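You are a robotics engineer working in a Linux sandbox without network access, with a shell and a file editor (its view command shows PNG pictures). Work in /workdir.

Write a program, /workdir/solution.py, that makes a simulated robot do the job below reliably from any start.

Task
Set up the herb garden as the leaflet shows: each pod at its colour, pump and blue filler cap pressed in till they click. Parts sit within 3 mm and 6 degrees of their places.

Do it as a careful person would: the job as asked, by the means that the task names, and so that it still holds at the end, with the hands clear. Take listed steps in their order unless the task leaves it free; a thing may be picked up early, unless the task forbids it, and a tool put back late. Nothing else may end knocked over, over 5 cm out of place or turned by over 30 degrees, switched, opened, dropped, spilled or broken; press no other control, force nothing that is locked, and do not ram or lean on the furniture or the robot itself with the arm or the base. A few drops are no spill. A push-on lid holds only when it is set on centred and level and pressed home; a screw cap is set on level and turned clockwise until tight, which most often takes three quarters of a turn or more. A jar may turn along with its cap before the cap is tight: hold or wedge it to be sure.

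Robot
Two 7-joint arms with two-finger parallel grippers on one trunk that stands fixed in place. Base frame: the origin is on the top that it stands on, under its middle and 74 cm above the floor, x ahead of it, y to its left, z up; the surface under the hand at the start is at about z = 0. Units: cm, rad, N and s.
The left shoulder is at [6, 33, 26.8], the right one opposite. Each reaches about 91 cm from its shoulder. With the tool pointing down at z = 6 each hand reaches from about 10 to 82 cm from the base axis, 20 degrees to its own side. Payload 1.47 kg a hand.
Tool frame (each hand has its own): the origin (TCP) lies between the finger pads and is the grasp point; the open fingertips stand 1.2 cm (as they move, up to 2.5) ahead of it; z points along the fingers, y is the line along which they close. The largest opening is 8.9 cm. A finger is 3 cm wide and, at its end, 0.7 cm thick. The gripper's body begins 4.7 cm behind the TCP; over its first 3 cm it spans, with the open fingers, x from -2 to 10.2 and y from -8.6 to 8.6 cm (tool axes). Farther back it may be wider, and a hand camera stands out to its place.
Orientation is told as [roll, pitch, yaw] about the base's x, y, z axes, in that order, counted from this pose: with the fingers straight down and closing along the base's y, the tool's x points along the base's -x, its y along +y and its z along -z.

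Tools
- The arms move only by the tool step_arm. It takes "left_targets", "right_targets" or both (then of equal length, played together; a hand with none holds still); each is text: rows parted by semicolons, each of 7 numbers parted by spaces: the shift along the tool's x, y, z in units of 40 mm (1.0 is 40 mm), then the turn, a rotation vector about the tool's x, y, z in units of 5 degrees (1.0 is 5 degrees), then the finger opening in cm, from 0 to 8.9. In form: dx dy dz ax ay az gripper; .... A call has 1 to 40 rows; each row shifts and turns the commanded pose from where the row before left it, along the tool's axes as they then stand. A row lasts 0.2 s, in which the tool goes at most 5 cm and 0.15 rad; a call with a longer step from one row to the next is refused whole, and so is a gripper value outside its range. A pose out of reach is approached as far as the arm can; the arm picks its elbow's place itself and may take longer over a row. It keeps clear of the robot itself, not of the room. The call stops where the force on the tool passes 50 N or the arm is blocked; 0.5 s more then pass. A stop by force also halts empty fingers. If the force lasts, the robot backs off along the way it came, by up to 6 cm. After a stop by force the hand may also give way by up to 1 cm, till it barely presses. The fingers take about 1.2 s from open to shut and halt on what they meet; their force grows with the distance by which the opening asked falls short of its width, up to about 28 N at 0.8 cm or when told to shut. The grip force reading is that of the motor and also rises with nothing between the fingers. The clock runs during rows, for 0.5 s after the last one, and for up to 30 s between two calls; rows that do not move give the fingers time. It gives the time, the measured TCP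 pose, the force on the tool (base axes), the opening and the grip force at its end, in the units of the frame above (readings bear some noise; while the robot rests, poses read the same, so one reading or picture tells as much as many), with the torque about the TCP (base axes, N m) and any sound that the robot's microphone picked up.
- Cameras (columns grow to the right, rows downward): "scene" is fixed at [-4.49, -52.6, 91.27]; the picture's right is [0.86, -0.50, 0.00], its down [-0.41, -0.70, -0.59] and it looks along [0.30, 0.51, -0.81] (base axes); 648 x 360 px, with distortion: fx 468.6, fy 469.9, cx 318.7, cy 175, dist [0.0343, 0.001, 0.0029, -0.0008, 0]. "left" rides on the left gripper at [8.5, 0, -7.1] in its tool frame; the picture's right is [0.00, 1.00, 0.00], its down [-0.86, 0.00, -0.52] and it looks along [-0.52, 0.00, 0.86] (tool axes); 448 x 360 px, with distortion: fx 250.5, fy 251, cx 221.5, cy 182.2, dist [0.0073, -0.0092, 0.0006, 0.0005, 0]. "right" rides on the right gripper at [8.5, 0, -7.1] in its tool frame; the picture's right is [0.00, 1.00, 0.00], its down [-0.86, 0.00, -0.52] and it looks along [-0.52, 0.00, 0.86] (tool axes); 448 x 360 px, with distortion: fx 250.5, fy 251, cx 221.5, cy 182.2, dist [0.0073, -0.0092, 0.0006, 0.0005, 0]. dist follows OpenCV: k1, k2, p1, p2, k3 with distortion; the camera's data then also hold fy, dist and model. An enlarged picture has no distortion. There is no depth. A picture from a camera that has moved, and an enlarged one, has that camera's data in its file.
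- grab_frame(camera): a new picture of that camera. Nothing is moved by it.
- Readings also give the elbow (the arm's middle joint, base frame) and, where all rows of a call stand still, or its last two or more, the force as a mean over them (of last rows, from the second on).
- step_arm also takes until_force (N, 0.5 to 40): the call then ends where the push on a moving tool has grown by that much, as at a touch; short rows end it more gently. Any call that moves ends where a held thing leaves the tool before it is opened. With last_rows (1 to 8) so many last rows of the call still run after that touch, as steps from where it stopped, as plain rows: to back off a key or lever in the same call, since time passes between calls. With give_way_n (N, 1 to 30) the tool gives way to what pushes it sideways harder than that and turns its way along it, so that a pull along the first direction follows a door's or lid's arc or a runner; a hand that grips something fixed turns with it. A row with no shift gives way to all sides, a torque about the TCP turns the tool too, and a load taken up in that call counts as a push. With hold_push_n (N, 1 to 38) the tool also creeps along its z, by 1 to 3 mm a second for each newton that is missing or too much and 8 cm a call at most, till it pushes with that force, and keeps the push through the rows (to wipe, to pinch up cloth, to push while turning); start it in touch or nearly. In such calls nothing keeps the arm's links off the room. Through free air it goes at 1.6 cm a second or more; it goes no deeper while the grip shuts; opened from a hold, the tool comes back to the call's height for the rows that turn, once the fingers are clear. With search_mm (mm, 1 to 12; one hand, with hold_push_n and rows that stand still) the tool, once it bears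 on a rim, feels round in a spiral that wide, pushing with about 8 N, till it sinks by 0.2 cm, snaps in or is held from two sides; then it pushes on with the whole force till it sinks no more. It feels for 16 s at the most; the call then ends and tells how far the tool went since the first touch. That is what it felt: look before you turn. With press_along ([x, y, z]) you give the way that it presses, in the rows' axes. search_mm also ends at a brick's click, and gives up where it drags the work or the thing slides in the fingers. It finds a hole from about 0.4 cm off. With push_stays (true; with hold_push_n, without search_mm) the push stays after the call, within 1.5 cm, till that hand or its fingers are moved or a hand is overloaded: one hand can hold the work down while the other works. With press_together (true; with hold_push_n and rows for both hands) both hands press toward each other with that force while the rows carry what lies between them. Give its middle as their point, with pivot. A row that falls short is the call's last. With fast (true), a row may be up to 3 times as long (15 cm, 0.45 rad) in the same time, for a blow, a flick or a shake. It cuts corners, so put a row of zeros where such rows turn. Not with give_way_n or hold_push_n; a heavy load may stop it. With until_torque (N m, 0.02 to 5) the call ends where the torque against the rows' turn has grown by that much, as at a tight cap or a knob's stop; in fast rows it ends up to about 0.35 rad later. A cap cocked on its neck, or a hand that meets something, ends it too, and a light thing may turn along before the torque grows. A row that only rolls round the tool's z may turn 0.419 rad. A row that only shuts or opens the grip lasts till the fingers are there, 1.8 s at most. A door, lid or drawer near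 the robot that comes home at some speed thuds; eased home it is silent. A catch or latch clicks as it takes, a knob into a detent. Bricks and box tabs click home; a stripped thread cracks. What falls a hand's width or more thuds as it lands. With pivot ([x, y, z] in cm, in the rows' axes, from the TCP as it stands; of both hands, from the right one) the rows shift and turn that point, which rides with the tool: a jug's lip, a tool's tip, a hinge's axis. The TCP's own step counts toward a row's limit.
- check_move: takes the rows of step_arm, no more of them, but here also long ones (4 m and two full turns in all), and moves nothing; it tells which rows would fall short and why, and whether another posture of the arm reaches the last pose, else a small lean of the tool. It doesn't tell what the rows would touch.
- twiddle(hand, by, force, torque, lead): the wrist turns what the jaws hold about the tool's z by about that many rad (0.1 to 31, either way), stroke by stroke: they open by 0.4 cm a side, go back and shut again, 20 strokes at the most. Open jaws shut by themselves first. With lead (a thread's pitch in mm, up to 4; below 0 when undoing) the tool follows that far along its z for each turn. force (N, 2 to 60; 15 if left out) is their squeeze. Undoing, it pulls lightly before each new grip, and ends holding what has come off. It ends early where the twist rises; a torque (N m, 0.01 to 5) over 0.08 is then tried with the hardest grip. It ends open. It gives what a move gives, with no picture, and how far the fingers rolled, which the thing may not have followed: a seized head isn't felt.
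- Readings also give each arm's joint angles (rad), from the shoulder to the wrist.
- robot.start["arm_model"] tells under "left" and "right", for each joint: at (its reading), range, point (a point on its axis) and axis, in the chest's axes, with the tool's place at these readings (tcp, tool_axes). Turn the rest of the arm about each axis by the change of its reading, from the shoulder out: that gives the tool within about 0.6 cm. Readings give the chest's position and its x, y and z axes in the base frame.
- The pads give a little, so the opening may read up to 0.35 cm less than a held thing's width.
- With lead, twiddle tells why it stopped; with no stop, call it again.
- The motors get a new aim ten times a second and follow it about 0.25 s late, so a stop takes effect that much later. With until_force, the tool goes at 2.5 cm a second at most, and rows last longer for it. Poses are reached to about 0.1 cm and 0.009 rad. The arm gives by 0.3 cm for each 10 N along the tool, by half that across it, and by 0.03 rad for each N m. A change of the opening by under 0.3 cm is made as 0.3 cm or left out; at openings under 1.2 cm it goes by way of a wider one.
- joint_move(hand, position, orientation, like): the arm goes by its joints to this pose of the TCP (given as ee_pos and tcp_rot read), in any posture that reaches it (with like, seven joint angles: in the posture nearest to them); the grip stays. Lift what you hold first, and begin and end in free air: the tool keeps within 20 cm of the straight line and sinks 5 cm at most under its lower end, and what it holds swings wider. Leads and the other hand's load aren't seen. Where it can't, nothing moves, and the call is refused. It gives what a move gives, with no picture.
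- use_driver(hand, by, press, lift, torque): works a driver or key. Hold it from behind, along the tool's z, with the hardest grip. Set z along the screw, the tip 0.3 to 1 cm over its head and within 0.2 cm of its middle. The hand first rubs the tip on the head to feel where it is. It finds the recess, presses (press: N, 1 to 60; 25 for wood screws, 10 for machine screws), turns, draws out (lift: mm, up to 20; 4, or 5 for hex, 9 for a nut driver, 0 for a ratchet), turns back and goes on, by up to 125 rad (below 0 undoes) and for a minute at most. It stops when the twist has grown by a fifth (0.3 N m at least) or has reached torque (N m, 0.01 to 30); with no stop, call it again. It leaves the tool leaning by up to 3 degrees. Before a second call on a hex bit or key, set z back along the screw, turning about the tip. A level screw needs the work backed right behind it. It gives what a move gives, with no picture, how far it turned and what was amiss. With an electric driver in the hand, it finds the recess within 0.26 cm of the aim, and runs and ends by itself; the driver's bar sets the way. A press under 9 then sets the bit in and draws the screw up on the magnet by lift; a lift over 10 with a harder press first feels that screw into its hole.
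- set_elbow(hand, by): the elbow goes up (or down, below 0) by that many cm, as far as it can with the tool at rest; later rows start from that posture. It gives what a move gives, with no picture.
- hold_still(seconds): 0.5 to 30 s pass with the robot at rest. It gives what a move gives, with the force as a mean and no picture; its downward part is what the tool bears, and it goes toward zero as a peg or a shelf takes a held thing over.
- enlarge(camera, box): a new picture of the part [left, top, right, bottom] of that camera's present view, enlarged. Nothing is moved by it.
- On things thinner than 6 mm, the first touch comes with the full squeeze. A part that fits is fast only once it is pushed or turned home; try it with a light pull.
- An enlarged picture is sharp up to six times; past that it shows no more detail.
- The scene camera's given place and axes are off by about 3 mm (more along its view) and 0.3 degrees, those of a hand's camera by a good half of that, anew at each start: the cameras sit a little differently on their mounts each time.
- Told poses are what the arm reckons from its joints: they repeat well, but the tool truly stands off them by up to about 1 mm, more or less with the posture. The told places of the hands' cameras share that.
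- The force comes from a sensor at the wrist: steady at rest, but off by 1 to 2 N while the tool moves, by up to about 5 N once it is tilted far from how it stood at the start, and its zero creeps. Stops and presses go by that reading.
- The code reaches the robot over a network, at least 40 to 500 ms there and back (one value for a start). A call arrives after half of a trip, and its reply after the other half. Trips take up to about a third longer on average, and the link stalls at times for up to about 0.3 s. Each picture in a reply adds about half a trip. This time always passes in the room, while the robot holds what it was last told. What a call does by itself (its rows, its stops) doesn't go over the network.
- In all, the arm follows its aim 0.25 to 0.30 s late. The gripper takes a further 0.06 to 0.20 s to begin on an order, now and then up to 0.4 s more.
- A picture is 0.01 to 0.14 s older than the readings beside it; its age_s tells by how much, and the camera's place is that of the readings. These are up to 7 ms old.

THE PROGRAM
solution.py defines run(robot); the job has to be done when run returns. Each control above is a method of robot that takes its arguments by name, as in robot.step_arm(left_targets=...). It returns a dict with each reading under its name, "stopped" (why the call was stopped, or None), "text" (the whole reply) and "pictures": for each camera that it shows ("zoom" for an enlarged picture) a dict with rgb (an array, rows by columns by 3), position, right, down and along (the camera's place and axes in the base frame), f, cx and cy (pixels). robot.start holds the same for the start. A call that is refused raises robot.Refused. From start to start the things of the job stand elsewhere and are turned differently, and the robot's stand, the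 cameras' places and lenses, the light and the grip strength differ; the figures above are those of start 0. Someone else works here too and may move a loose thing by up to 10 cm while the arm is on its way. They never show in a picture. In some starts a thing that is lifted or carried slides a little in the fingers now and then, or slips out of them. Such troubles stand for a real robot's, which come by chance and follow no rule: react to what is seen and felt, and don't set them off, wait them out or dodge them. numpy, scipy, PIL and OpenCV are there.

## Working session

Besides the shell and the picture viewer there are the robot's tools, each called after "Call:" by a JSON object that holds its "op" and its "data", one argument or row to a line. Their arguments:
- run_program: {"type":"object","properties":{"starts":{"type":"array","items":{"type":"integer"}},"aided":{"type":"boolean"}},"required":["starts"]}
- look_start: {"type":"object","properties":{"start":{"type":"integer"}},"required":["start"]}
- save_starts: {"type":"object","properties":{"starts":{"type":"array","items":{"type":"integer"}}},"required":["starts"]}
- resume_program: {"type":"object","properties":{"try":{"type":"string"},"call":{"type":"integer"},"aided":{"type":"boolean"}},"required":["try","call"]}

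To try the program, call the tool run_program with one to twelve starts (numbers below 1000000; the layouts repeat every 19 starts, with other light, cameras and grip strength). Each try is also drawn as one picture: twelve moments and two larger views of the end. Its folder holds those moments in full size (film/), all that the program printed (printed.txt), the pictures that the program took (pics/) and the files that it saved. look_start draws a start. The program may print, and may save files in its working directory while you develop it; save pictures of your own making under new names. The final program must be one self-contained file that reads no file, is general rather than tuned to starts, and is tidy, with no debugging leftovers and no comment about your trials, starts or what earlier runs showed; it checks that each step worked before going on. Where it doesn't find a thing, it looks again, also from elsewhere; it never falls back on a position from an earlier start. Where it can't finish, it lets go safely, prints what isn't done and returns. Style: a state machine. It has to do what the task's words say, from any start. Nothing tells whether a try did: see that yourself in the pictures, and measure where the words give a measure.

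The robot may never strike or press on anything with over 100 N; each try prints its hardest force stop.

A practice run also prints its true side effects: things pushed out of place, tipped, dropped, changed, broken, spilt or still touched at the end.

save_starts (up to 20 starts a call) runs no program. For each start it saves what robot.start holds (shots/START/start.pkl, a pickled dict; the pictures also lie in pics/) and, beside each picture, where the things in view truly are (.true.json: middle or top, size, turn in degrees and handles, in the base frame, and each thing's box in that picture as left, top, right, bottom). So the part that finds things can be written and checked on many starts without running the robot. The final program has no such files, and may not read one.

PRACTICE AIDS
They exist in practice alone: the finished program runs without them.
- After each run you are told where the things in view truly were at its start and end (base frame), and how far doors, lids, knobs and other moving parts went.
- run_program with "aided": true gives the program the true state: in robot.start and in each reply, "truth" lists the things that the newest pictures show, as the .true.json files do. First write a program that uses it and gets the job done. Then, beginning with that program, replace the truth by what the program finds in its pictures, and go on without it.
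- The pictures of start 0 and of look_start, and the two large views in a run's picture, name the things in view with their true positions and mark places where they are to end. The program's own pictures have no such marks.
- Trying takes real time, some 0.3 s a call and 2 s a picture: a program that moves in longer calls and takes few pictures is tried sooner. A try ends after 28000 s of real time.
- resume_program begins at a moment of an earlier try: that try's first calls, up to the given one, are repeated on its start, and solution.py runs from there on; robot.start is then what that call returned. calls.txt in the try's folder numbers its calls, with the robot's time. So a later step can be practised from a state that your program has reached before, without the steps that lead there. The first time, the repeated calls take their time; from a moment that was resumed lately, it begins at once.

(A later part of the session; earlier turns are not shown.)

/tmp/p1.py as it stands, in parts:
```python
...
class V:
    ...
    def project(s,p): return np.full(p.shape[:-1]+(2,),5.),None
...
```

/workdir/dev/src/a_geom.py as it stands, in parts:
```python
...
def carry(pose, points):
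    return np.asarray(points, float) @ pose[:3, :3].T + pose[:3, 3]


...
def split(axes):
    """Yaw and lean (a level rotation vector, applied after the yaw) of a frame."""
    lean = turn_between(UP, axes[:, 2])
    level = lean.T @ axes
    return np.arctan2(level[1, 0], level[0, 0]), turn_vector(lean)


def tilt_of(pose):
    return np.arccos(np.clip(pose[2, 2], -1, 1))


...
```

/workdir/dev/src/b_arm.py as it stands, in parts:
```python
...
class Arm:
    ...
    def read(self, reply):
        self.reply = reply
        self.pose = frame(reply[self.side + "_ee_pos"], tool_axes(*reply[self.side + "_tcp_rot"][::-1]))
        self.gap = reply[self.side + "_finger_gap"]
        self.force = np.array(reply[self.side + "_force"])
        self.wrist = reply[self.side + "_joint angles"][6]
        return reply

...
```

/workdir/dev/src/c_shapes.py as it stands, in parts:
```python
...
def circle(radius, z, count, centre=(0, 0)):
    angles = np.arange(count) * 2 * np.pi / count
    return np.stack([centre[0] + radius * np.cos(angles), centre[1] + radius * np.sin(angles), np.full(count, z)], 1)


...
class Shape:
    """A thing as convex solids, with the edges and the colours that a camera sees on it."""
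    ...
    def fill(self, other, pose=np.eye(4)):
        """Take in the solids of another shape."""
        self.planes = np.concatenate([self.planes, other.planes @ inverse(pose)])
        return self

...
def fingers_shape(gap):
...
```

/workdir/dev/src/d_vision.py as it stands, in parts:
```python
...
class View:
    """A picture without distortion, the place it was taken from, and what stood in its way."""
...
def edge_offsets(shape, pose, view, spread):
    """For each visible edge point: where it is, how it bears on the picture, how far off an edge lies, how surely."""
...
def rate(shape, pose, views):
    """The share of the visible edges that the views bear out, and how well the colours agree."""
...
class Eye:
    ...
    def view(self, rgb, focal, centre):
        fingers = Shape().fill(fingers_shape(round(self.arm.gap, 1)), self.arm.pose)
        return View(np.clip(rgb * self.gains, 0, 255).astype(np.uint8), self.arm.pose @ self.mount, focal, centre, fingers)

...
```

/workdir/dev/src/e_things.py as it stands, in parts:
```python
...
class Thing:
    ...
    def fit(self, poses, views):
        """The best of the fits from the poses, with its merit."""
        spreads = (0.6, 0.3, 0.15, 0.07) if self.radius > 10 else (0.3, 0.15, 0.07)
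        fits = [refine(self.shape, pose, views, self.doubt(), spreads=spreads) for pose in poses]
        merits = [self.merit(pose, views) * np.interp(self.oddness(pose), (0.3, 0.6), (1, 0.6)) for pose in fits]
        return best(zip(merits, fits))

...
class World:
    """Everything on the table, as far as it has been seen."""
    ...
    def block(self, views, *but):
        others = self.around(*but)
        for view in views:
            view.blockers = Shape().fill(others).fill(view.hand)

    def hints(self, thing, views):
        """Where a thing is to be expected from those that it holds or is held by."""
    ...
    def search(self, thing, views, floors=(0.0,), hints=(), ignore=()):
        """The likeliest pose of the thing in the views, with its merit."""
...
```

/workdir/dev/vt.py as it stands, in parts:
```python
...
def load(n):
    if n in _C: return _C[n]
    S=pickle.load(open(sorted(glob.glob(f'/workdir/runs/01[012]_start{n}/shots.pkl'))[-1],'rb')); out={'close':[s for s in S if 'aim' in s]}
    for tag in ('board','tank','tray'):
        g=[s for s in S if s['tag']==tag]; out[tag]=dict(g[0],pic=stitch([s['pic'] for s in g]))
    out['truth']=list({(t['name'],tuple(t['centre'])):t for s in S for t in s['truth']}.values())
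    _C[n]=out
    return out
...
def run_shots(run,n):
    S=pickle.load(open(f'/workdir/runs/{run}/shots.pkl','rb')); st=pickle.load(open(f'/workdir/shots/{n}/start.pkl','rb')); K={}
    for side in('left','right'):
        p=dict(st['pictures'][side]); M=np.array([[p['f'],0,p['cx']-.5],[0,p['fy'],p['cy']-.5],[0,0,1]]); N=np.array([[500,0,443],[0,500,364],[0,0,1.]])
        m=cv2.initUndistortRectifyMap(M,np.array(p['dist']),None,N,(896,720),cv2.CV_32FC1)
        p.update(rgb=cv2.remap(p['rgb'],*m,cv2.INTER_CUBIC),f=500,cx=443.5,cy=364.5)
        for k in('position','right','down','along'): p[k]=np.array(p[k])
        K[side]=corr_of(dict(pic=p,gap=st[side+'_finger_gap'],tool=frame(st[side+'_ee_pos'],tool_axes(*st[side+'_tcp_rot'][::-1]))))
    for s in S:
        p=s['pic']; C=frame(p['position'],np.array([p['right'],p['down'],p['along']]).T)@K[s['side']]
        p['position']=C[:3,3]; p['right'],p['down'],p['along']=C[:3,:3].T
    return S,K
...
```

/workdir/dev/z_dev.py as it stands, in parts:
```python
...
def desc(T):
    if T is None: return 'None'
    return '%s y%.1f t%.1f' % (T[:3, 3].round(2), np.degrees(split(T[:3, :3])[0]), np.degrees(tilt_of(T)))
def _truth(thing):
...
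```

```bash
cd /workdir/runs/013_start0; cut -c1-230 log.txt | head -150
```

```text
SURVEY [pump on the tank] right call 0  real 0
  mount [ 0.22  0.26 -0.07] [-0.11  0.06 -0.09]
  mount [ 0.03  0.05 -0.06] [-0.04  0.   -0.  ]
  search v3 tank 0.60
  search v3 leaflet 0.72
  search v3 deck 0.61
  search v3 hood 0.49
  search v3 lamp board 0.39
  search v3 green pod 0.47
  search v3 purple pod 0.48
  search v3 yellow pod 0.52
  search v3 red pod 0.51
  search v3 pod board 0.61
  search v3 cap 0.44
  search v3 pump 0.32
  search v3 post 0.15
  search v3 cone 0.52
  search v3 cone 0.52
  search v3 cone 0.50
  search v3 cone 0.45
  search v3 dome 0.64
  search v3 dome 0.44
  search v3 dome 0.38
  search v3 dome 0.36
  search v4 post 0.29
  search v5 post 0.35
  cpu 26
     tank [24.96  5.38 -0.09] y178.6 t0.0
     leaflet [46.17  0.39  0.02] y-4.2 t0.1
     deck [39.37 34.4   1.83] y-93.4 t1.1
     hood [28.59 35.09  1.44] y-92.8 t1.3
     lamp board [ 24.5  -23.85  -0.03] y86.6 t0.2
     green pod [ 34.44 -14.08   0.85] y-3.0 t4.0
     purple pod [ 34.25 -19.18   0.97] y3.8 t5.8
     yellow pod [ 33.87 -25.05   0.92] y0.4 t1.1
     red pod [ 33.54 -30.62   0.86] y4.1 t1.0
     pod board [ 26.47 -23.95   0.  ] y-93.3 t0.1
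     cap [ 26.03 -34.71   0.76] y-5.9 t6.2
     pump [29.35 43.55  1.35] y85.0 t8.5
     post [42.1  35.21  1.07] y84.6 t0.8
     cone [ 26.07 -29.82   0.75] y0.9 t5.1
     cone [ 24.14 -19.23   0.68] y-1.4 t1.3
     cone [ 29.05 -19.22   0.69] y0.2 t1.7
     cone [ 24.6  -13.76  -0.01] y13.2 t2.8
     dome [ 14.91 -10.99   0.49] y-98.5 t13.6
     dome [ 16.54 -37.42   0.62] y-0.7 t18.2
     dome [ 18.53 -29.81   0.89] y3.6 t4.3
     dome [ 18.59 -24.3    0.64] y103.8 t11.3
INSPECT [pump on the tank] left call 45  real 130
  search v6 pump 1.00
  part [29.48 42.93  0.98] y86.6 t0.0  TRUE d[-0.02 -0.07  0.18] yaw -93.0 tilt 0
APPROACH [pump on the tank] left call 51  real 140
  confirm v7 pump False merit 0.03 [0. 0. 0.] [0. 0. 0.]  TRUE d[1.58 2.43 0.18] yaw -92.0 tilt 0
  !! TROUBLE Trouble it is no longer where it was
RECOVER [pump on the tank] left call 58  real 152
INSPECT [pump on the tank] left call 59  real 156
  search v8 pump 0.70
  part [27.83 40.38  0.94] y87.8 t0.0  TRUE d[-0.07 -0.12  0.14] yaw -92.0 tilt 0
APPROACH [pump on the tank] left call 65  real 166
  confirm v9 pump True merit 0.66 [ 0.02  0.1  -0.02] [-0.  -0.  -0.2]  TRUE d[-0.05 -0.02  0.12] yaw -92.0 tilt 0
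  part [27.83 40.39  0.78] y87.5 t0.0  TRUE d[-0.07 -0.11 -0.02] yaw -92.0 tilt 0
  grip to_seat False pitch 0 lean 0 twist 1.20 open 4.4 [0.   0.   1.91]
PICK [pump on the tank] left call 72  real 182
  gap 2.79
SET_ASIDE [pump on the tank] left call 80  real 201
  in hand v10 False merit 0.02 [0. 0. 0.] [0. 0. 0.]
   #88 t116 {'until_force': 2.5} [26.42 17.03  8.5 ] F[3.4 5.4 0.2] gap 2.79 STOP | stopped in row 2 (left hand): the force on the tool changed by as much as was asked; the commanded pose now li {'stopped in row 2 (left hand)': "t
  let go: errors [13.53  3.34  1.05] F [3.4 5.4 0.2]
INSPECT [pump on the tank] left call 91  real 235
  search v11 pump 0.32
  part [27.86 20.17  0.75] y51.5 t0.0  TRUE d[-0.14 -0.33  0.55] yaw -120.0 tilt 90
APPROACH [pump on the tank] left call 95  real 241
  confirm v12 pump False merit 0.04 [0. 0. 0.] [0. 0. 0.]  TRUE d[-1.14 -5.73  0.55] yaw -103.0 tilt 90
  !! TROUBLE Trouble it is no longer where it was
RECOVER [pump on the tank] left call 102  real 253
INSPECT [pump on the tank] left call 104  real 259
  search v13 pump 0.28
  !! TROUBLE Trouble it is not where it was
RECOVER [pump on the tank] left call 108  real 264
SURVEY [pump on the tank] left call 108  real 264
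  search v14 deck 0.74
  search v14 hood 0.55
  search v14 pump 0.48
     tank [24.96  5.38 -0.09] y178.6 t0.0
     leaflet [46.17  0.39  0.02] y-4.2 t0.1
     deck [36.2  28.33  1.65] y-92.2 t0.8
     hood [25.04 28.78  1.18] y-91.9 t1.7
     lamp board [ 24.5  -23.85  -0.03] y86.6 t0.2
     green pod [ 34.44 -14.08   0.85] y-3.0 t4.0
     purple pod [ 34.25 -19.18   0.97] y3.8 t5.8
     yellow pod [ 33.87 -25.05   0.92] y0.4 t1.1
     red pod [ 33.54 -30.62   0.86] y4.1 t1.0
     pod board [ 26.47 -23.95   0.  ] y-93.3 t0.1
     cap [ 26.03 -34.71   0.76] y-5.9 t6.2
     pump [27.28 23.8   2.9 ] y52.7 t93.3
     post [42.1  35.21  1.07] y84.6 t0.8
     cone [ 26.07 -29.82   0.75] y0.9 t5.1
     cone [ 24.14 -19.23   0.68] y-1.4 t1.3
     cone [ 29.05 -19.22   0.69] y0.2 t1.7
     cone [ 24.6  -13.76  -0.01] y13.2 t2.8
     dome [ 14.91 -10.99   0.49] y-98.5 t13.6
     dome [ 16.54 -37.42   0.62] y-0.7 t18.2
     dome [ 18.53 -29.81   0.89] y3.6 t4.3
     dome [ 18.59 -24.3    0.64] y103.8 t11.3
INSPECT [pump on the tank] left call 117  real 274
  search v15 pump 0.72
  part [27.32 23.98  3.17] y53.7 t90.6  TRUE d[-0.01  0.07  0.35] yaw -121.0 tilt 90
APPROACH [pump on the tank] left call 123  real 289
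  confirm v16 pump True merit 0.52 [ 0.27 -0.06 -0.43] [-2.2 -4.7  2.2]  TRUE d[ 0.19  0.08 -0.02] yaw -121.0 tilt 90
  part [27.54 23.9   2.78] y49.4 t90.2  TRUE d[ 0.17  0.03 -0.02] yaw -121.0 tilt 90
  grip to_seat False pitch 60 lean 30 twist 0.77 open 3.7 [0.35 0.   2.51]
PICK [pump on the tank] left call 130  real 303
  gap 2.79
SET_ASIDE [pump on the tank] left call 139  real 316
  in hand v17 True merit 0.69 [0.04 0.03 0.02] [-0.   0.6 -0.7]
   #147 t192 {'until_force': 2.5} [57.07 38.25  3.8 ] F[1.4 0.2 1.3] gap 2.79 STOP | stopped in row 15 (left hand): the force on the tool changed by as much as was asked; the commanded pose now l {'stopped in row 15 (left hand)': 
  let go: errors [47.83 -0.41  0.52] F [1.4 0.2 1.3]
INSPECT [pump on the tank] left call 150  real 341
  search v18 pump 1.03
  part [59.05 36.98  0.18] y-30.9 t0.0  TRUE d[ 0.05 -0.12  0.18] yaw 149.0 tilt 0
APPROACH [pump on the tank] left call 156  real 347
  confirm v19 pump True merit 0.66 [ 0.02  0.13 -0.02] [ 0.  -0.   0.1]  TRUE d[0.07 0.02 0.16] yaw 149.0 tilt 0
  part [59.03 37.   -0.04] y-30.5 t0.0  TRUE d[ 0.03 -0.1  -0.04] yaw 149.0 tilt 0
  grip to_seat True pitch 0 lean 0 twist 0.96 open 5.6 [0.   0.   1.85]
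PICK [pump on the tank] left call 163  real 356
  gap 4.01
AIM [pump on the tank] left call 170  real 367
  follow v20 tank True merit 0.59 [ 0.04 -0.49  0.  ] [0.  0.  0.3]
  in hand v21 True merit 0.37 [ 0.07  0.   -0.06] [-0.1 -0.2  0. ]
  follow v21 tank True merit 0.51 [-0.   -0.03  0.  ] [-0.   0.  -0.1]
  tank [25.    4.87 -0.09] y178.9 t0.0  TRUE d[-0.03 -0.13 -0.09] yaw 179.0 tilt 0 | part  TRUE d[ 0.01 -0.02 -0.01] yaw -1.0 tilt 0
INSERT [pump on the tank] left call 178  real 384
   #185 t241 {'until_force': 5.0} [24.88  3.08  6.05] F[0.7 0.  0.5] gap 4.01 STOP | stopped in row 3 (left hand): the force on the tool changed by as much as was asked; the commanded pose now li {'stopped in row 3 (left hand)': "
   #186 t245 {'hold_push_n': 10, 'search_mm': 4} [25.08  3.25  5.29] F[0.1 0.  1.3] gap 4.01 STOP | stopped in row 8 (left hand): it sank and bears again, or is held from two sides; the commanded pose is now th {'the left tool wen
   #187 t247 {'hold_push_n': 28} [25.05  3.25  5.16] F[-5.5 10.3 25.9] gap 4.01  |  {'heard': 'snap'}
  let go: errors [0.13 0.08 0.01] F [-5.5 10.3 25.9]
CHECK [pump on the tank] left call 190  real 423
  confirm v22 pump True merit 0.73 [0.03 0.01 0.21] [ 0. -0.  0.]  TRUE d[-0.   -0.13  0.12] yaw -1.0 tilt 0
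  seats? [0.04 0.21 0.  ]
INSPECT [deck on the tank] left call 191  real 423
  search v23 deck 0.97
  part [36.24 28.3   1.67] y-92.2 t0.0  TRUE d[-0.06 -0.1  -0.08] yaw -92.0 tilt 0
APPROACH [deck on the tank] left call 196  real 430
  confirm v24 deck True merit 0.80 [-0.02  0.13  0.05] [ 0. -0.  0.]  TRUE d[-0.08  0.03 -0.03] yaw -92.0 tilt 0
  part [36.24 28.33  1.8 ] y-92.2 t0.0  TRUE d[-0.06 -0.07  0.05] yaw -92.0 tilt 0
  grip to_seat True pitch 0 lean 0 twist -1.46 open 2.8 [0.   0.   1.73]
PICK [deck on the tank] left call 202  real 437
  gap 1.2
AIM [deck on the tank] left call 209  real 449
  follow v25 tank True merit 0.54 [-0.03  0.15  0.  ] [ 0.  -0.   0.2]
```

View /workdir/runs/013_start0/film.png

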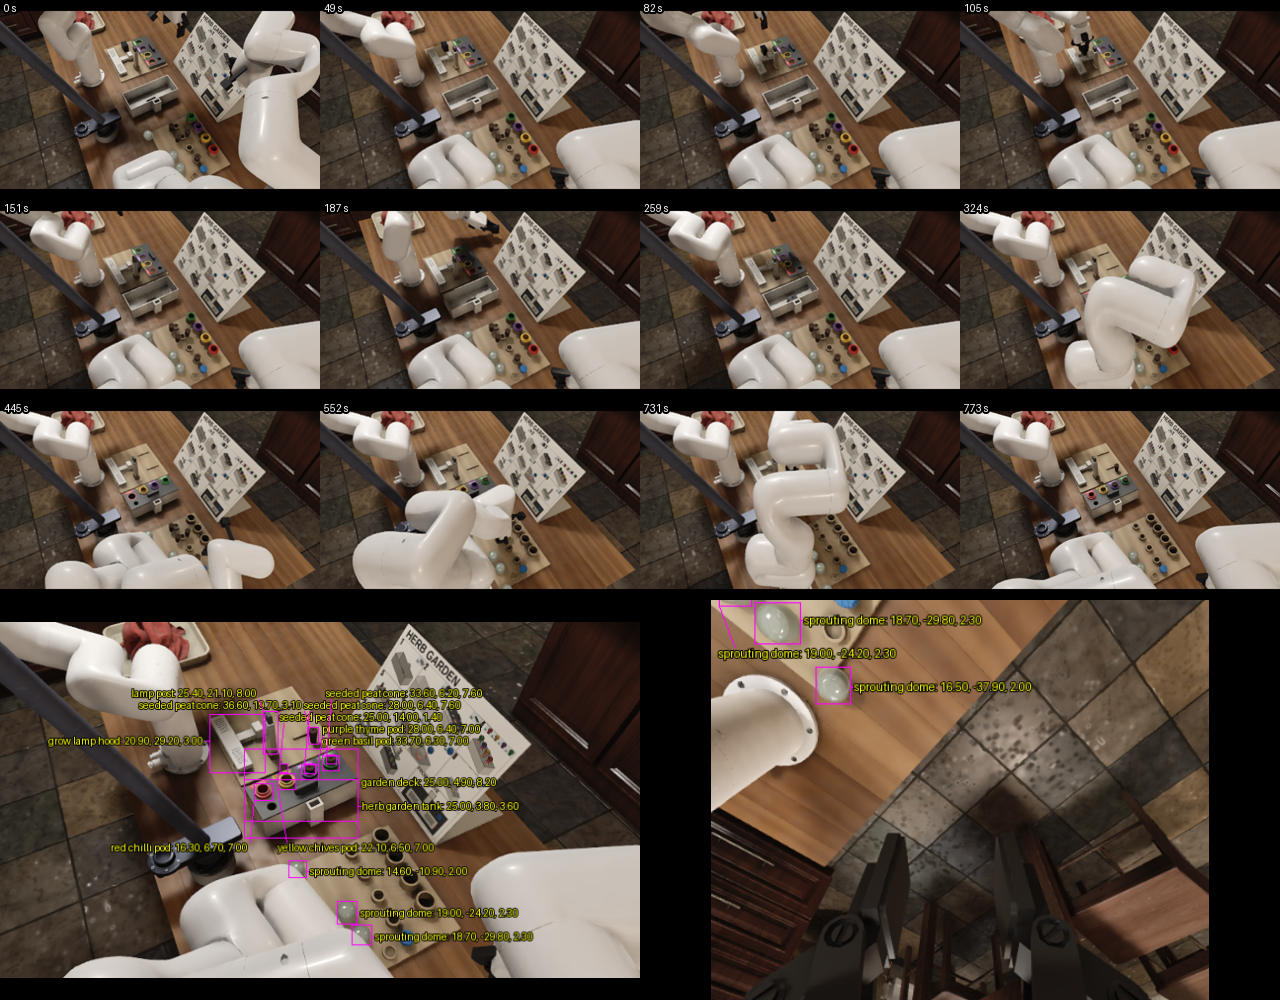

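```bash
cd /workdir/runs/013_start0; cat ../../dev/mont.py; python ../../dev/mont.py /tmp/a.png 3 0.55 v001.jpg v002.jpg v003.jpg v004.jpg v005.jpg v014.jpg; cut -c1-200 log.txt | sed -n '150,330p' | grep -v "^  search\|^  confirm.*True\|grip to_seat True pitch 0"
```

```text
import sys
from PIL import Image
# mont.py out cols scale files...
out, cols, sc = sys.argv[1], int(sys.argv[2]), float(sys.argv[3])
ims = [Image.open(f).convert('RGB') for f in sys.argv[4:]]
w = int(max(i.width for i in ims) * sc); h = int(max(i.height for i in ims) * sc)
W = Image.new('RGB', (w * cols, h * ((len(ims) + cols - 1) // cols)))
for k, i in enumerate(ims):
    W.paste(i.resize((int(i.width * sc), int(i.height * sc)), Image.LANCZOS), (w * (k % cols), h * (k // cols)))
W.save(out)
  follow v25 tank True merit 0.54 [-0.03  0.15  0.  ] [ 0.  -0.   0.2]
  in hand v26 True merit 0.78 [-0.05  0.    0.05] [ 0.2 -0.   0.1]
  follow v26 tank True merit 0.46 [ 0.   -0.01  0.  ] [-0. -0. -0.]
  tank [24.97  5.   -0.09] y179.1 t0.0  TRUE d[-0.05 -0.   -0.09] yaw 179.0 tilt 0 | part  TRUE d[-0.    0.02  0.08] yaw 179.0 tilt 0
INSERT [deck on the tank] left call 217  real 461
   #224 t292 {'until_force': 5.0} [24.99  2.5  10.65] F[0.2 1.1 1.6] gap 1.2 STOP | stopped in row 6 (left hand): the force on the tool changed by as much as was asked; the commanded pose now li {'sto
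  let go: errors [0.09 0.08 0.  ] F [0.2 1.1 1.6]
CHECK [deck on the tank] left call 227  real 479
  seats? [0.03 0.02 0.  ]
INSPECT [green pod on the deck] right call 229  real 485
  part [ 34.69 -13.88   0.96] y-2.8 t0.0  TRUE d[0.09 0.02 0.01] yaw -93.0 tilt 0
APPROACH [green pod on the deck] right call 235  real 491
  part [ 34.69 -13.88   0.9 ] y-2.8 t0.0  TRUE d[ 0.09  0.02 -0.05] yaw -93.0 tilt 0
PICK [green pod on the deck] right call 242  real 498
  gap 3.91
AIM [green pod on the deck] right call 251  real 515
  follow v30 deck True merit 0.76 [-0.03 -0.12  0.  ] [ 0.   0.  -0.2]
  in hand v31 True merit 0.74 [0.05 0.01 0.03] [-0.2  0.2  0.1]
  tank [24.94  4.88 -0.09] y178.9 t0.0  TRUE d[-0.08 -0.12 -0.09] yaw 179.0 tilt 0 | part  TRUE d[ 0.05  0.06 -0.01] yaw -92.0 tilt 0
INSERT [green pod on the deck] right call 258  real 523
   #262 t339 {'until_force': 5.0} [33.7   6.31 10.24] F[ 0.9 -0.2  1.2] gap 3.91 STOP | stopped in row 13 (right hand): the force on the tool changed by as much as was asked; the commanded pose now  {
  let go: errors [0.04 0.02 0.01] F [ 0.9 -0.2  1.2]
CHECK [green pod on the deck] right call 265  real 541
  seats? [0.03 0.08 0.  ]
INSPECT [purple pod on the deck] right call 266  real 542
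  part [ 34.33 -19.47   0.92] y1.7 t0.0  TRUE d[ 0.03  0.03 -0.03] yaw -93.0 tilt 0
APPROACH [purple pod on the deck] right call 271  real 548
  part [ 34.31 -19.49   0.76] y1.7 t0.0  TRUE d[ 0.01  0.01 -0.19] yaw -93.0 tilt 0
PICK [purple pod on the deck] right call 278  real 558
  gap 3.95
AIM [purple pod on the deck] right call 286  real 573
  follow v35 deck True merit 0.77 [ 0.05 -0.02  0.  ] [ 0.  0. -0.]
  in hand v36 True merit 0.74 [ 0.01 -0.01 -0.05] [0.1 0.3 0. ]
  tank [25.    4.85 -0.09] y178.9 t0.0  TRUE d[-0.03 -0.14 -0.09] yaw 179.0 tilt 0 | part  TRUE d[ 0.04 -0.03 -0.11] yaw 9.0 tilt 0
INSERT [purple pod on the deck] right call 292  real 584
   #298 t386 {'until_force': 5.0} [27.91  6.38 10.09] F[ 0.  -0.3  0.8] gap 3.95 STOP | stopped in row 13 (right hand): the force on the tool changed by as much as was asked; the commanded pose now  {
  let go: errors [ 0.02 -0.08  0.  ] F [ 0.  -0.3  0.8]
CHECK [purple pod on the deck] right call 301  real 604
  seats? [0.07 0.08 0.  ]
INSPECT [yellow pod on the deck] right call 302  real 605
  part [ 33.99 -25.08   1.02] y-1.8 t0.0  TRUE d[-0.01  0.02  0.07] yaw -93.0 tilt 0
APPROACH [yellow pod on the deck] right call 308  real 612
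  part [ 33.99 -25.08   0.89] y-1.8 t0.0  TRUE d[-0.01  0.02 -0.06] yaw -93.0 tilt 0
PICK [yellow pod on the deck] right call 315  real 619
  gap 4.01
AIM [yellow pod on the deck] right call 324  real 636
  follow v40 deck True merit 0.75 [0.03 0.05 0.  ] [ 0.   0.  -0.1]
  in hand v41 True merit 0.65 [0.07 0.04 0.04] [-0.7  0.4  0. ]
  tank [25.02  4.91 -0.09] y178.8 t0.0  TRUE d[-0.   -0.09 -0.09] yaw 179.0 tilt 0 | part  TRUE d[ 0.02  0.06 -0.1 ] yaw -48.0 tilt 0
INSERT [yellow pod on the deck] right call 331  real 646
   #338 t434 {'until_force': 5.0} [22.19  6.51 10.3 ] F[ 0.1 -0.1  1. ] gap 4.01 STOP | stopped in row 13 (right hand): the force on the tool changed by as much as was asked; the commanded pose now  {
  let go: errors [ 0.07 -0.01  0.  ] F [ 0.1 -0.1  1. ]
CHECK [yellow pod on the deck] right call 341  real 667
  seats? [0.03 0.11 0.  ]
INSPECT [red pod on the deck] right call 342  real 668
  part [ 33.67 -30.65   0.97] y2.8 t0.0  TRUE d[-0.03  0.05  0.02] yaw -93.0 tilt 0
APPROACH [red pod on the deck] right call 348  real 675
  part [ 33.67 -30.65   0.92] y2.8 t0.0  TRUE d[-0.03  0.05 -0.03] yaw -93.0 tilt 0
PICK [red pod on the deck] right call 355  real 682
  gap 3.95
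AIM [red pod on the deck] right call 363  real 697
  follow v45 deck True merit 0.77 [ 0.05 -0.05  0.  ] [0.  0.  0.2]
  in hand v46 True merit 0.69 [ 0.05 -0.01  0.04] [0.1 0.2 0.1]
  tank [25.07  4.86 -0.09] y179.0 t0.0  TRUE d[ 0.05 -0.14 -0.09] yaw 179.0 tilt 0 | part  TRUE d[ 0.05 -0.01  0.01] yaw -128.0 tilt 0
INSERT [red pod on the deck] right call 370  real 707
   #376 t479 {'until_force': 5.0} [16.35  6.63 10.28] F[ 0.3 -0.1  1. ] gap 3.95 STOP | stopped in row 13 (right hand): the force on the tool changed by as much as was asked; the commanded pose now  {
  let go: errors [ 0.05 -0.    0.  ] F [ 0.3 -0.1  1. ]
CHECK [red pod on the deck] right call 379  real 727
  seats? [0.03 0.12 0.  ]
INSPECT [cone on the green pod] right call 380  real 728
  part [ 26.15 -30.19   0.92] y1.5 t0.0  TRUE d[-0.05  0.01  0.12] yaw -93.0 tilt 0
APPROACH [cone on the green pod] right call 386  real 735
  part [ 26.17 -30.19   0.7 ] y1.5 t0.0  TRUE d[-0.03  0.01 -0.1 ] yaw -93.0 tilt 0
PICK [cone on the green pod] right call 393  real 743
  gap 2.32
AIM [cone on the green pod] right call 400  real 756
  follow v50 deck True merit 0.78 [-0.07 -0.04  0.  ] [ 0.  0. -0.]
  in hand v51 True merit 0.61 [ 0.08 -0.   -0.03] [-0.1 -0.1 -0.1]
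  tank [25.    4.82 -0.09] y178.9 t0.0  TRUE d[-0.02 -0.18 -0.09] yaw 179.0 tilt 0 | part  TRUE d[ 0.1   0.11 -0.05] yaw -96.0 tilt 0
INSERT [cone on the green pod] right call 407  real 768
  let go: errors [0.02 0.67 0.  ] F [ 0.3 -0.2  0.6]
CHECK [cone on the green pod] right call 416  real 785
  seats? [0.14 0.29 0.  ]
INSPECT [cone on the purple pod] right call 417  real 785
  part [ 24.29 -19.15   0.83] y-0.7 t0.0  TRUE d[-0.01  0.05  0.03] yaw -101.0 tilt 0
APPROACH [cone on the purple pod] right call 423  real 792
  part [ 24.28 -19.18   0.58] y-0.7 t0.0  TRUE d[-0.02  0.02 -0.22] yaw -101.0 tilt 0
PICK [cone on the purple pod] right call 430  real 803
  gap 2.32
AIM [cone on the purple pod] right call 438  real 816
  follow v55 deck True merit 0.64 [ 0.04 -0.    0.  ] [0. 0. 0.]
  in hand v56 True merit 0.44 [ 0.13  0.01 -0.1 ] [-0.3  0.2 -0.2]
  tank [25.04  4.82 -0.09] y179.0 t0.0  TRUE d[ 0.02 -0.18 -0.09] yaw 179.0 tilt 0 | part  TRUE d[ 0.08 -0.08 -0.13] yaw -102.0 tilt 0
INSERT [cone on the purple pod] right call 444  real 824
  let go: errors [0.08 0.71 0.  ] F [ 0.3 -0.2  0.8]
CHECK [cone on the purple pod] right call 454  real 843
  seats? [0.11 0.44 0.2 ]
  !! TROUBLE Trouble it does not sit right
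RECOVER [cone on the purple pod] right call 455  real 844
INSPECT [cone on the purple pod] right call 455  real 844
  part [ 29.24 -19.27   0.85] y1.4 t0.0  TRUE d[ 0.04 -0.07  0.05] yaw 42.0 tilt 0
APPROACH [cone on the purple pod] right call 461  real 852
  part [ 29.25 -19.25   0.68] y1.4 t0.0  TRUE d[ 0.05 -0.05 -0.12] yaw 42.0 tilt 0
PICK [cone on the purple pod] right call 468  real 861
  gap 2.32
AIM [cone on the purple pod] right call 477  real 875
  follow v60 deck True merit 0.66 [-0.02  0.01  0.  ] [ 0.  0. -0.]
  in hand v61 True merit 0.44 [ 0.11 -0.06 -0.05] [ 0.7  0.2 -0.1]
  tank [25.02  4.83 -0.09] y178.9 t0.0  TRUE d[-0.   -0.17 -0.09] yaw 179.0 tilt 0 | part  TRUE d[ 0.16 -0.08 -0.13] yaw 40.0 tilt 1
INSERT [cone on the purple pod] right call 484  real 884
   #490 t612 {'until_force': 5.0} [27.93  6.38 15.72] F[ 0.7 -0.1  1.1] gap 2.32 STOP | stopped in row 3 (right hand): the force on the tool changed by as much as was asked; the commanded pose now l {
   #491 t629 {'hold_push_n': 10, 'search_mm': 4} [27.97  6.5  15.51] F[1.4 0.4 8.8] gap 2.32  |  {'the right tool went since the first touch': [-0.03, 0.09, -0.18]}
  !! TROUBLE Trouble it does not go in
RECOVER [cone on the purple pod] right call 491  real 953
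AIM [cone on the purple pod] right call 492  real 956
  follow v62 deck True merit 0.76 [-0.04  0.07  0.  ] [0.  0.  0.2]
  in hand v63 True merit 0.42 [-0.09  0.11 -0.15] [-1.3 -0.7  0.2]
  tank [24.98  4.9  -0.09] y179.1 t0.0  TRUE d[-0.04 -0.1  -0.09] yaw 179.0 tilt 0 | part  TRUE d[ 0.12 -0.02 -0.14] yaw 42.0 tilt 2
INSERT [cone on the purple pod] right call 499  real 962
   #506 t642 {'until_force': 5.0} [27.86  6.44 15.56] F[ 0.6 -0.5  1.5] gap 2.32 STOP | stopped in row 3 (right hand): the force on the tool changed by as much as was asked; the commanded pose now l {
   #507 t659 {'hold_push_n': 10, 'search_mm': 4} [28.    6.56 15.32] F[-0.1  0.6  8.9] gap 2.32  |  {'the right tool went since the first touch': [0.07, 0.02, -0.19]}
  !! TROUBLE Trouble it does not go in
RECOVER [cone on the purple pod] right call 507  real 1030
SET_ASIDE [cone on the purple pod] right call 508  real 1034
  in hand v64 True merit 0.57 [-0.13  0.04 -0.13] [-0.5 -1.   0.2]
   #516 t671 {'until_force': 2.5} [36.52 19.48  6.31] F[ 0.5 -0.6  1.2] gap 2.32 STOP | stopped in row 13 (right hand): the force on the tool changed by as much as was asked; the commanded pose now  {
  let go: errors [15.65 -4.58  0.  ] F [ 0.5 -0.6  1.2]
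INSPECT [cone on the purple pod] right call 519  real 1054
  part [ 24.66 -13.75   0.86] y11.8 t0.0  TRUE d[ 0.06 -0.05  0.06] yaw 148.0 tilt 0
APPROACH [cone on the purple pod] right call 524  real 1061
  part [ 24.67 -13.76   0.68] y11.8 t0.0  TRUE d[ 0.07 -0.06 -0.12] yaw 148.0 tilt 0
PICK [cone on the purple pod] right call 531  real 1069
  gap 2.32
AIM [cone on the purple pod] right call 539  real 1083
  follow v67 deck True merit 0.60 [0.04 0.03 0.  ] [ 0.   0.  -0.2]
  in hand v68 True merit 0.47 [-0.08 -0.09 -0.04] [ 1.  -1.8 -0.1]
  tank [25.02  4.94 -0.09] y178.9 t0.0  TRUE d[ 0.   -0.06 -0.09] yaw 179.0 tilt 0 | part  TRUE d[ 0.03 -0.09 -0.14] yaw 150.0 tilt 1
INSERT [cone on the purple pod] right call 546  real 1093
   #553 t711 {'until_force': 5.0} [27.8   6.6  15.81] F[ 0.1 -0.2  1.4] gap 2.32 STOP | stopped in row 3 (right hand): the force on the tool changed by as much as was asked; the commanded pose now l {
   #554 t728 {'hold_push_n': 10, 'search_mm': 4} [27.85  6.71 15.59] F[0.5 0.3 8.6] gap 2.28  |  {'the right tool went since the first touch': [0.0, 0.02, -0.18]}
  !! TROUBLE Trouble it does not go in
RECOVER [cone on the purple pod] right call 554  real 1174
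AIM [cone on the purple pod] right call 555  real 1178
  follow v69 deck True merit 0.74 [-0.   -0.02  0.  ] [0.  0.  0.1]
  in hand v70 True merit 0.39 [-0.06  0.18 -0.14] [-2.3  0.   0.2]
  tank [25.02  4.92 -0.09] y179.0 t0.0  TRUE d[-0.   -0.08 -0.09] yaw 179.0 tilt 0 | part  TRUE d[ 0.01  0.   -0.18] yaw 164.0 tilt 2
INSERT [cone on the purple pod] right call 560  real 1183
   #563 t736 {'until_force': 5.0} [27.87  6.49 15.63] F[ 0.4 -0.7  1. ] gap 2.28 STOP | stopped in row 3 (right hand): the force on the tool changed by as much as was asked; the commanded pose now l {
   #564 t753 {'hold_push_n': 10, 'search_mm': 4} [27.78  6.57 15.44] F[ 0.5 -0.5  8.4] gap 2.28  |  {'the right tool went since the first touch': [-0.06, 0.01, -0.14]}
  !! TROUBLE Trouble it does not go in
```

View /tmp/a.png

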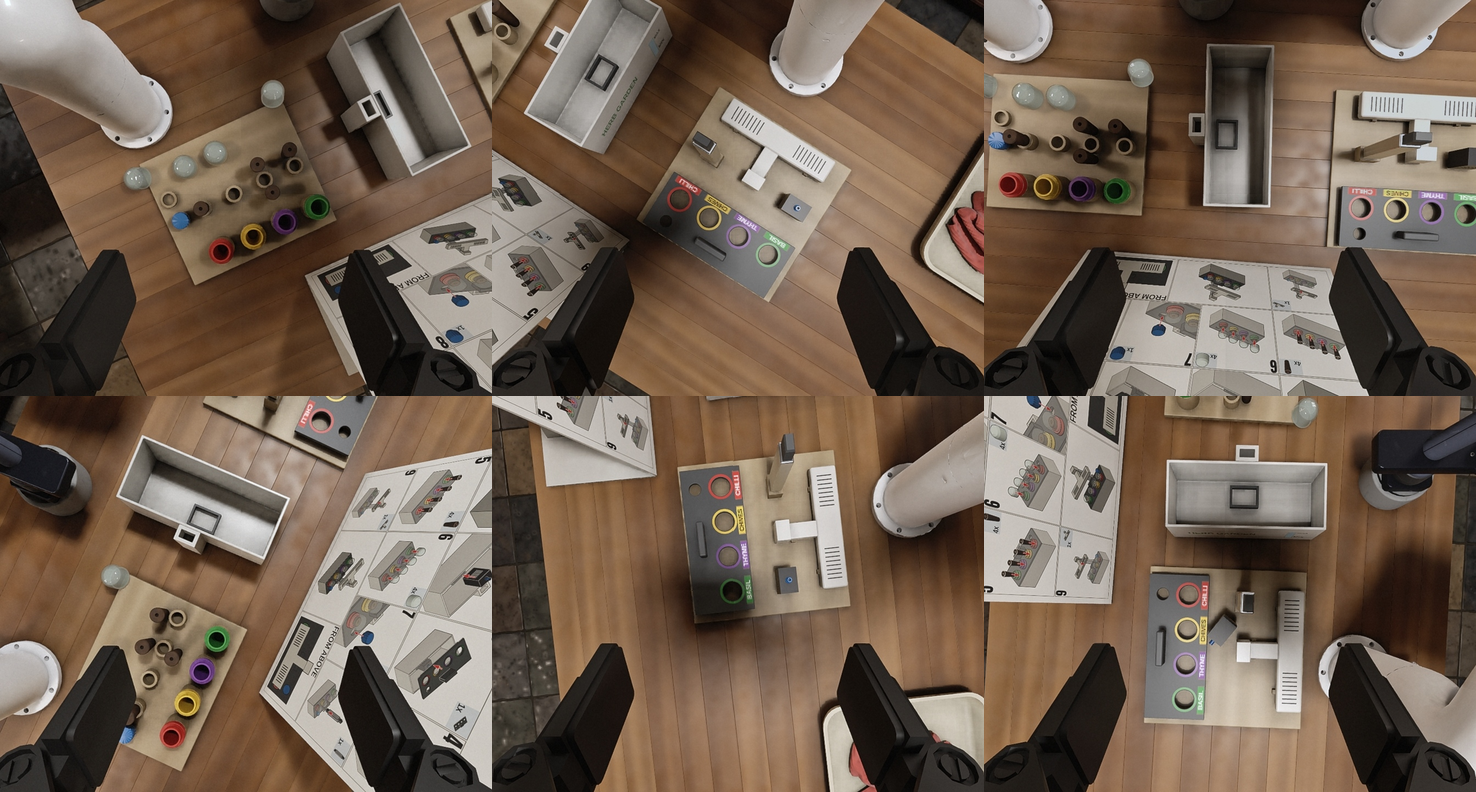

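```bash
cd /workdir/dev; cat > lv.py <<'E'
# load saved dev views
import sys,pickle,time,glob
exec(''.join(open(f).read() for f in sorted(glob.glob('/workdir/dev/src/*.py'))))
np.set_printoptions(precision=2,suppress=True,linewidth=200)
def desc(T):
    if T is None: return 'None'
    return '%s y%.1f t%.1f' % (T[:3, 3].round(2), np.degrees(split(T[:3, :3])[0]), np.degrees(tilt_of(T)))
def rdir(run): return sorted(glob.glob(f'/workdir/runs/{run}'))[-1]
def newworld(): return World([np.array([6,33.,0]),np.array([6,-33.,0])])
def lv(run,n):
    d=pickle.load(open(f'{rdir(run)}/v{n:03d}.pkl','rb')); rgb=cv2.imread(f'{rdir(run)}/v{n:03d}.jpg')[...,::-1].copy()
    v=View(rgb,d['camera'],d['focal'],d['centre'],Shape().fill(fingers_shape(round(d['gap'],1)),d['tool'])); v.d=d; v.n=n
    return v
def world_at(v):
    W=newworld(); names=v.d.get('names')
    for k,(p,pl) in enumerate(v.d['world']):
        t=W.things[k] if names is None else [t for t in W.things if t.name==names[k]][names[:k].count(names[k])]
        t.pose,t.placed=p,pl
        if k==v.d['part']: part=t
    return W,part
def overlay(view, items, k=1.5, label='', gamma=0.8):
    im=cv2.resize((255*(view.rgb/255.)**gamma).astype(np.uint8),None,fx=k,fy=k,interpolation=cv2.INTER_CUBIC)
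    for shape,pose in items:
        if pose is None: continue
        pts,_,off,w=edge_offsets(shape,pose,view,0.06)
        if not len(pts): continue
        for (u,v),ww in zip((view.project(pts)[0]+0.5)*k-0.5,w):
            cv2.circle(im,(int(round(u*16)),int(round(v*16))),20,(0,255,0) if ww>0.4 else (255,0,0),-1,cv2.LINE_AA,4)
    cv2.putText(im,label,(3,16),0,0.55,(255,255,0),2)
    return im
def mont(ims,cols=3,out='/tmp/a.png'):
    h=max(i.shape[0] for i in ims); w=max(i.shape[1] for i in ims); M=np.zeros((h*((len(ims)+cols-1)//cols),w*cols,3),np.uint8)
    for k,i in enumerate(ims): M[h*(k//cols):h*(k//cols)+i.shape[0],w*(k%cols):w*(k%cols)+i.shape[1]]=i
    cv2.imwrite(out,M[...,::-1])
E
cat > /tmp/t1.py <<'E'
exec(open('/workdir/dev/lv.py').read())
V=[lv('013*',n) for n in (1,2,3)]; W=newworld()
for t in (W.tank,W.leaflet,W.deck,W.hood): t.pose=W.search(t,V)[1]
t=W.lamp_board; W.block(V,t); h=W.hints(t,V); print(desc(h[0]))
m,p=t.fit(h,V); print(m,desc(p),rate(t.shape,p,V)); t.pose=p
ims=[overlay(v,[(t.shape,p)],0.8) for v in V[1:]]
t=W.post; W.block(V,t); m,p=t.fit(W.hints(t,V),V); print(m,desc(p),rate(t.shape,p,V))
for v in V[1:]:
    c=view=v; u=(v.project(carry(p,t.middle))[0]*3).astype(int); im=overlay(v,[(t.shape,p)],3); ims.append(im[max(u[1]-290,0):u[1]+286,max(u[0]-358,0):u[0]+358])
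mont(ims,2)
E
python /tmp/t1.py
```

```text
[31.39 34.95  0.  ] y-92.8 t0.0
0.276525902027812 [31.39 34.85 -0.04] y-93.3 t0.0 (np.float64(0.5353842798144431), np.float32(0.4763215))
0.5069604029430028 [28.33 27.39  0.67] y-92.2 t1.5 (np.float64(0.6649594679839538), np.float32(0.7664703))
```

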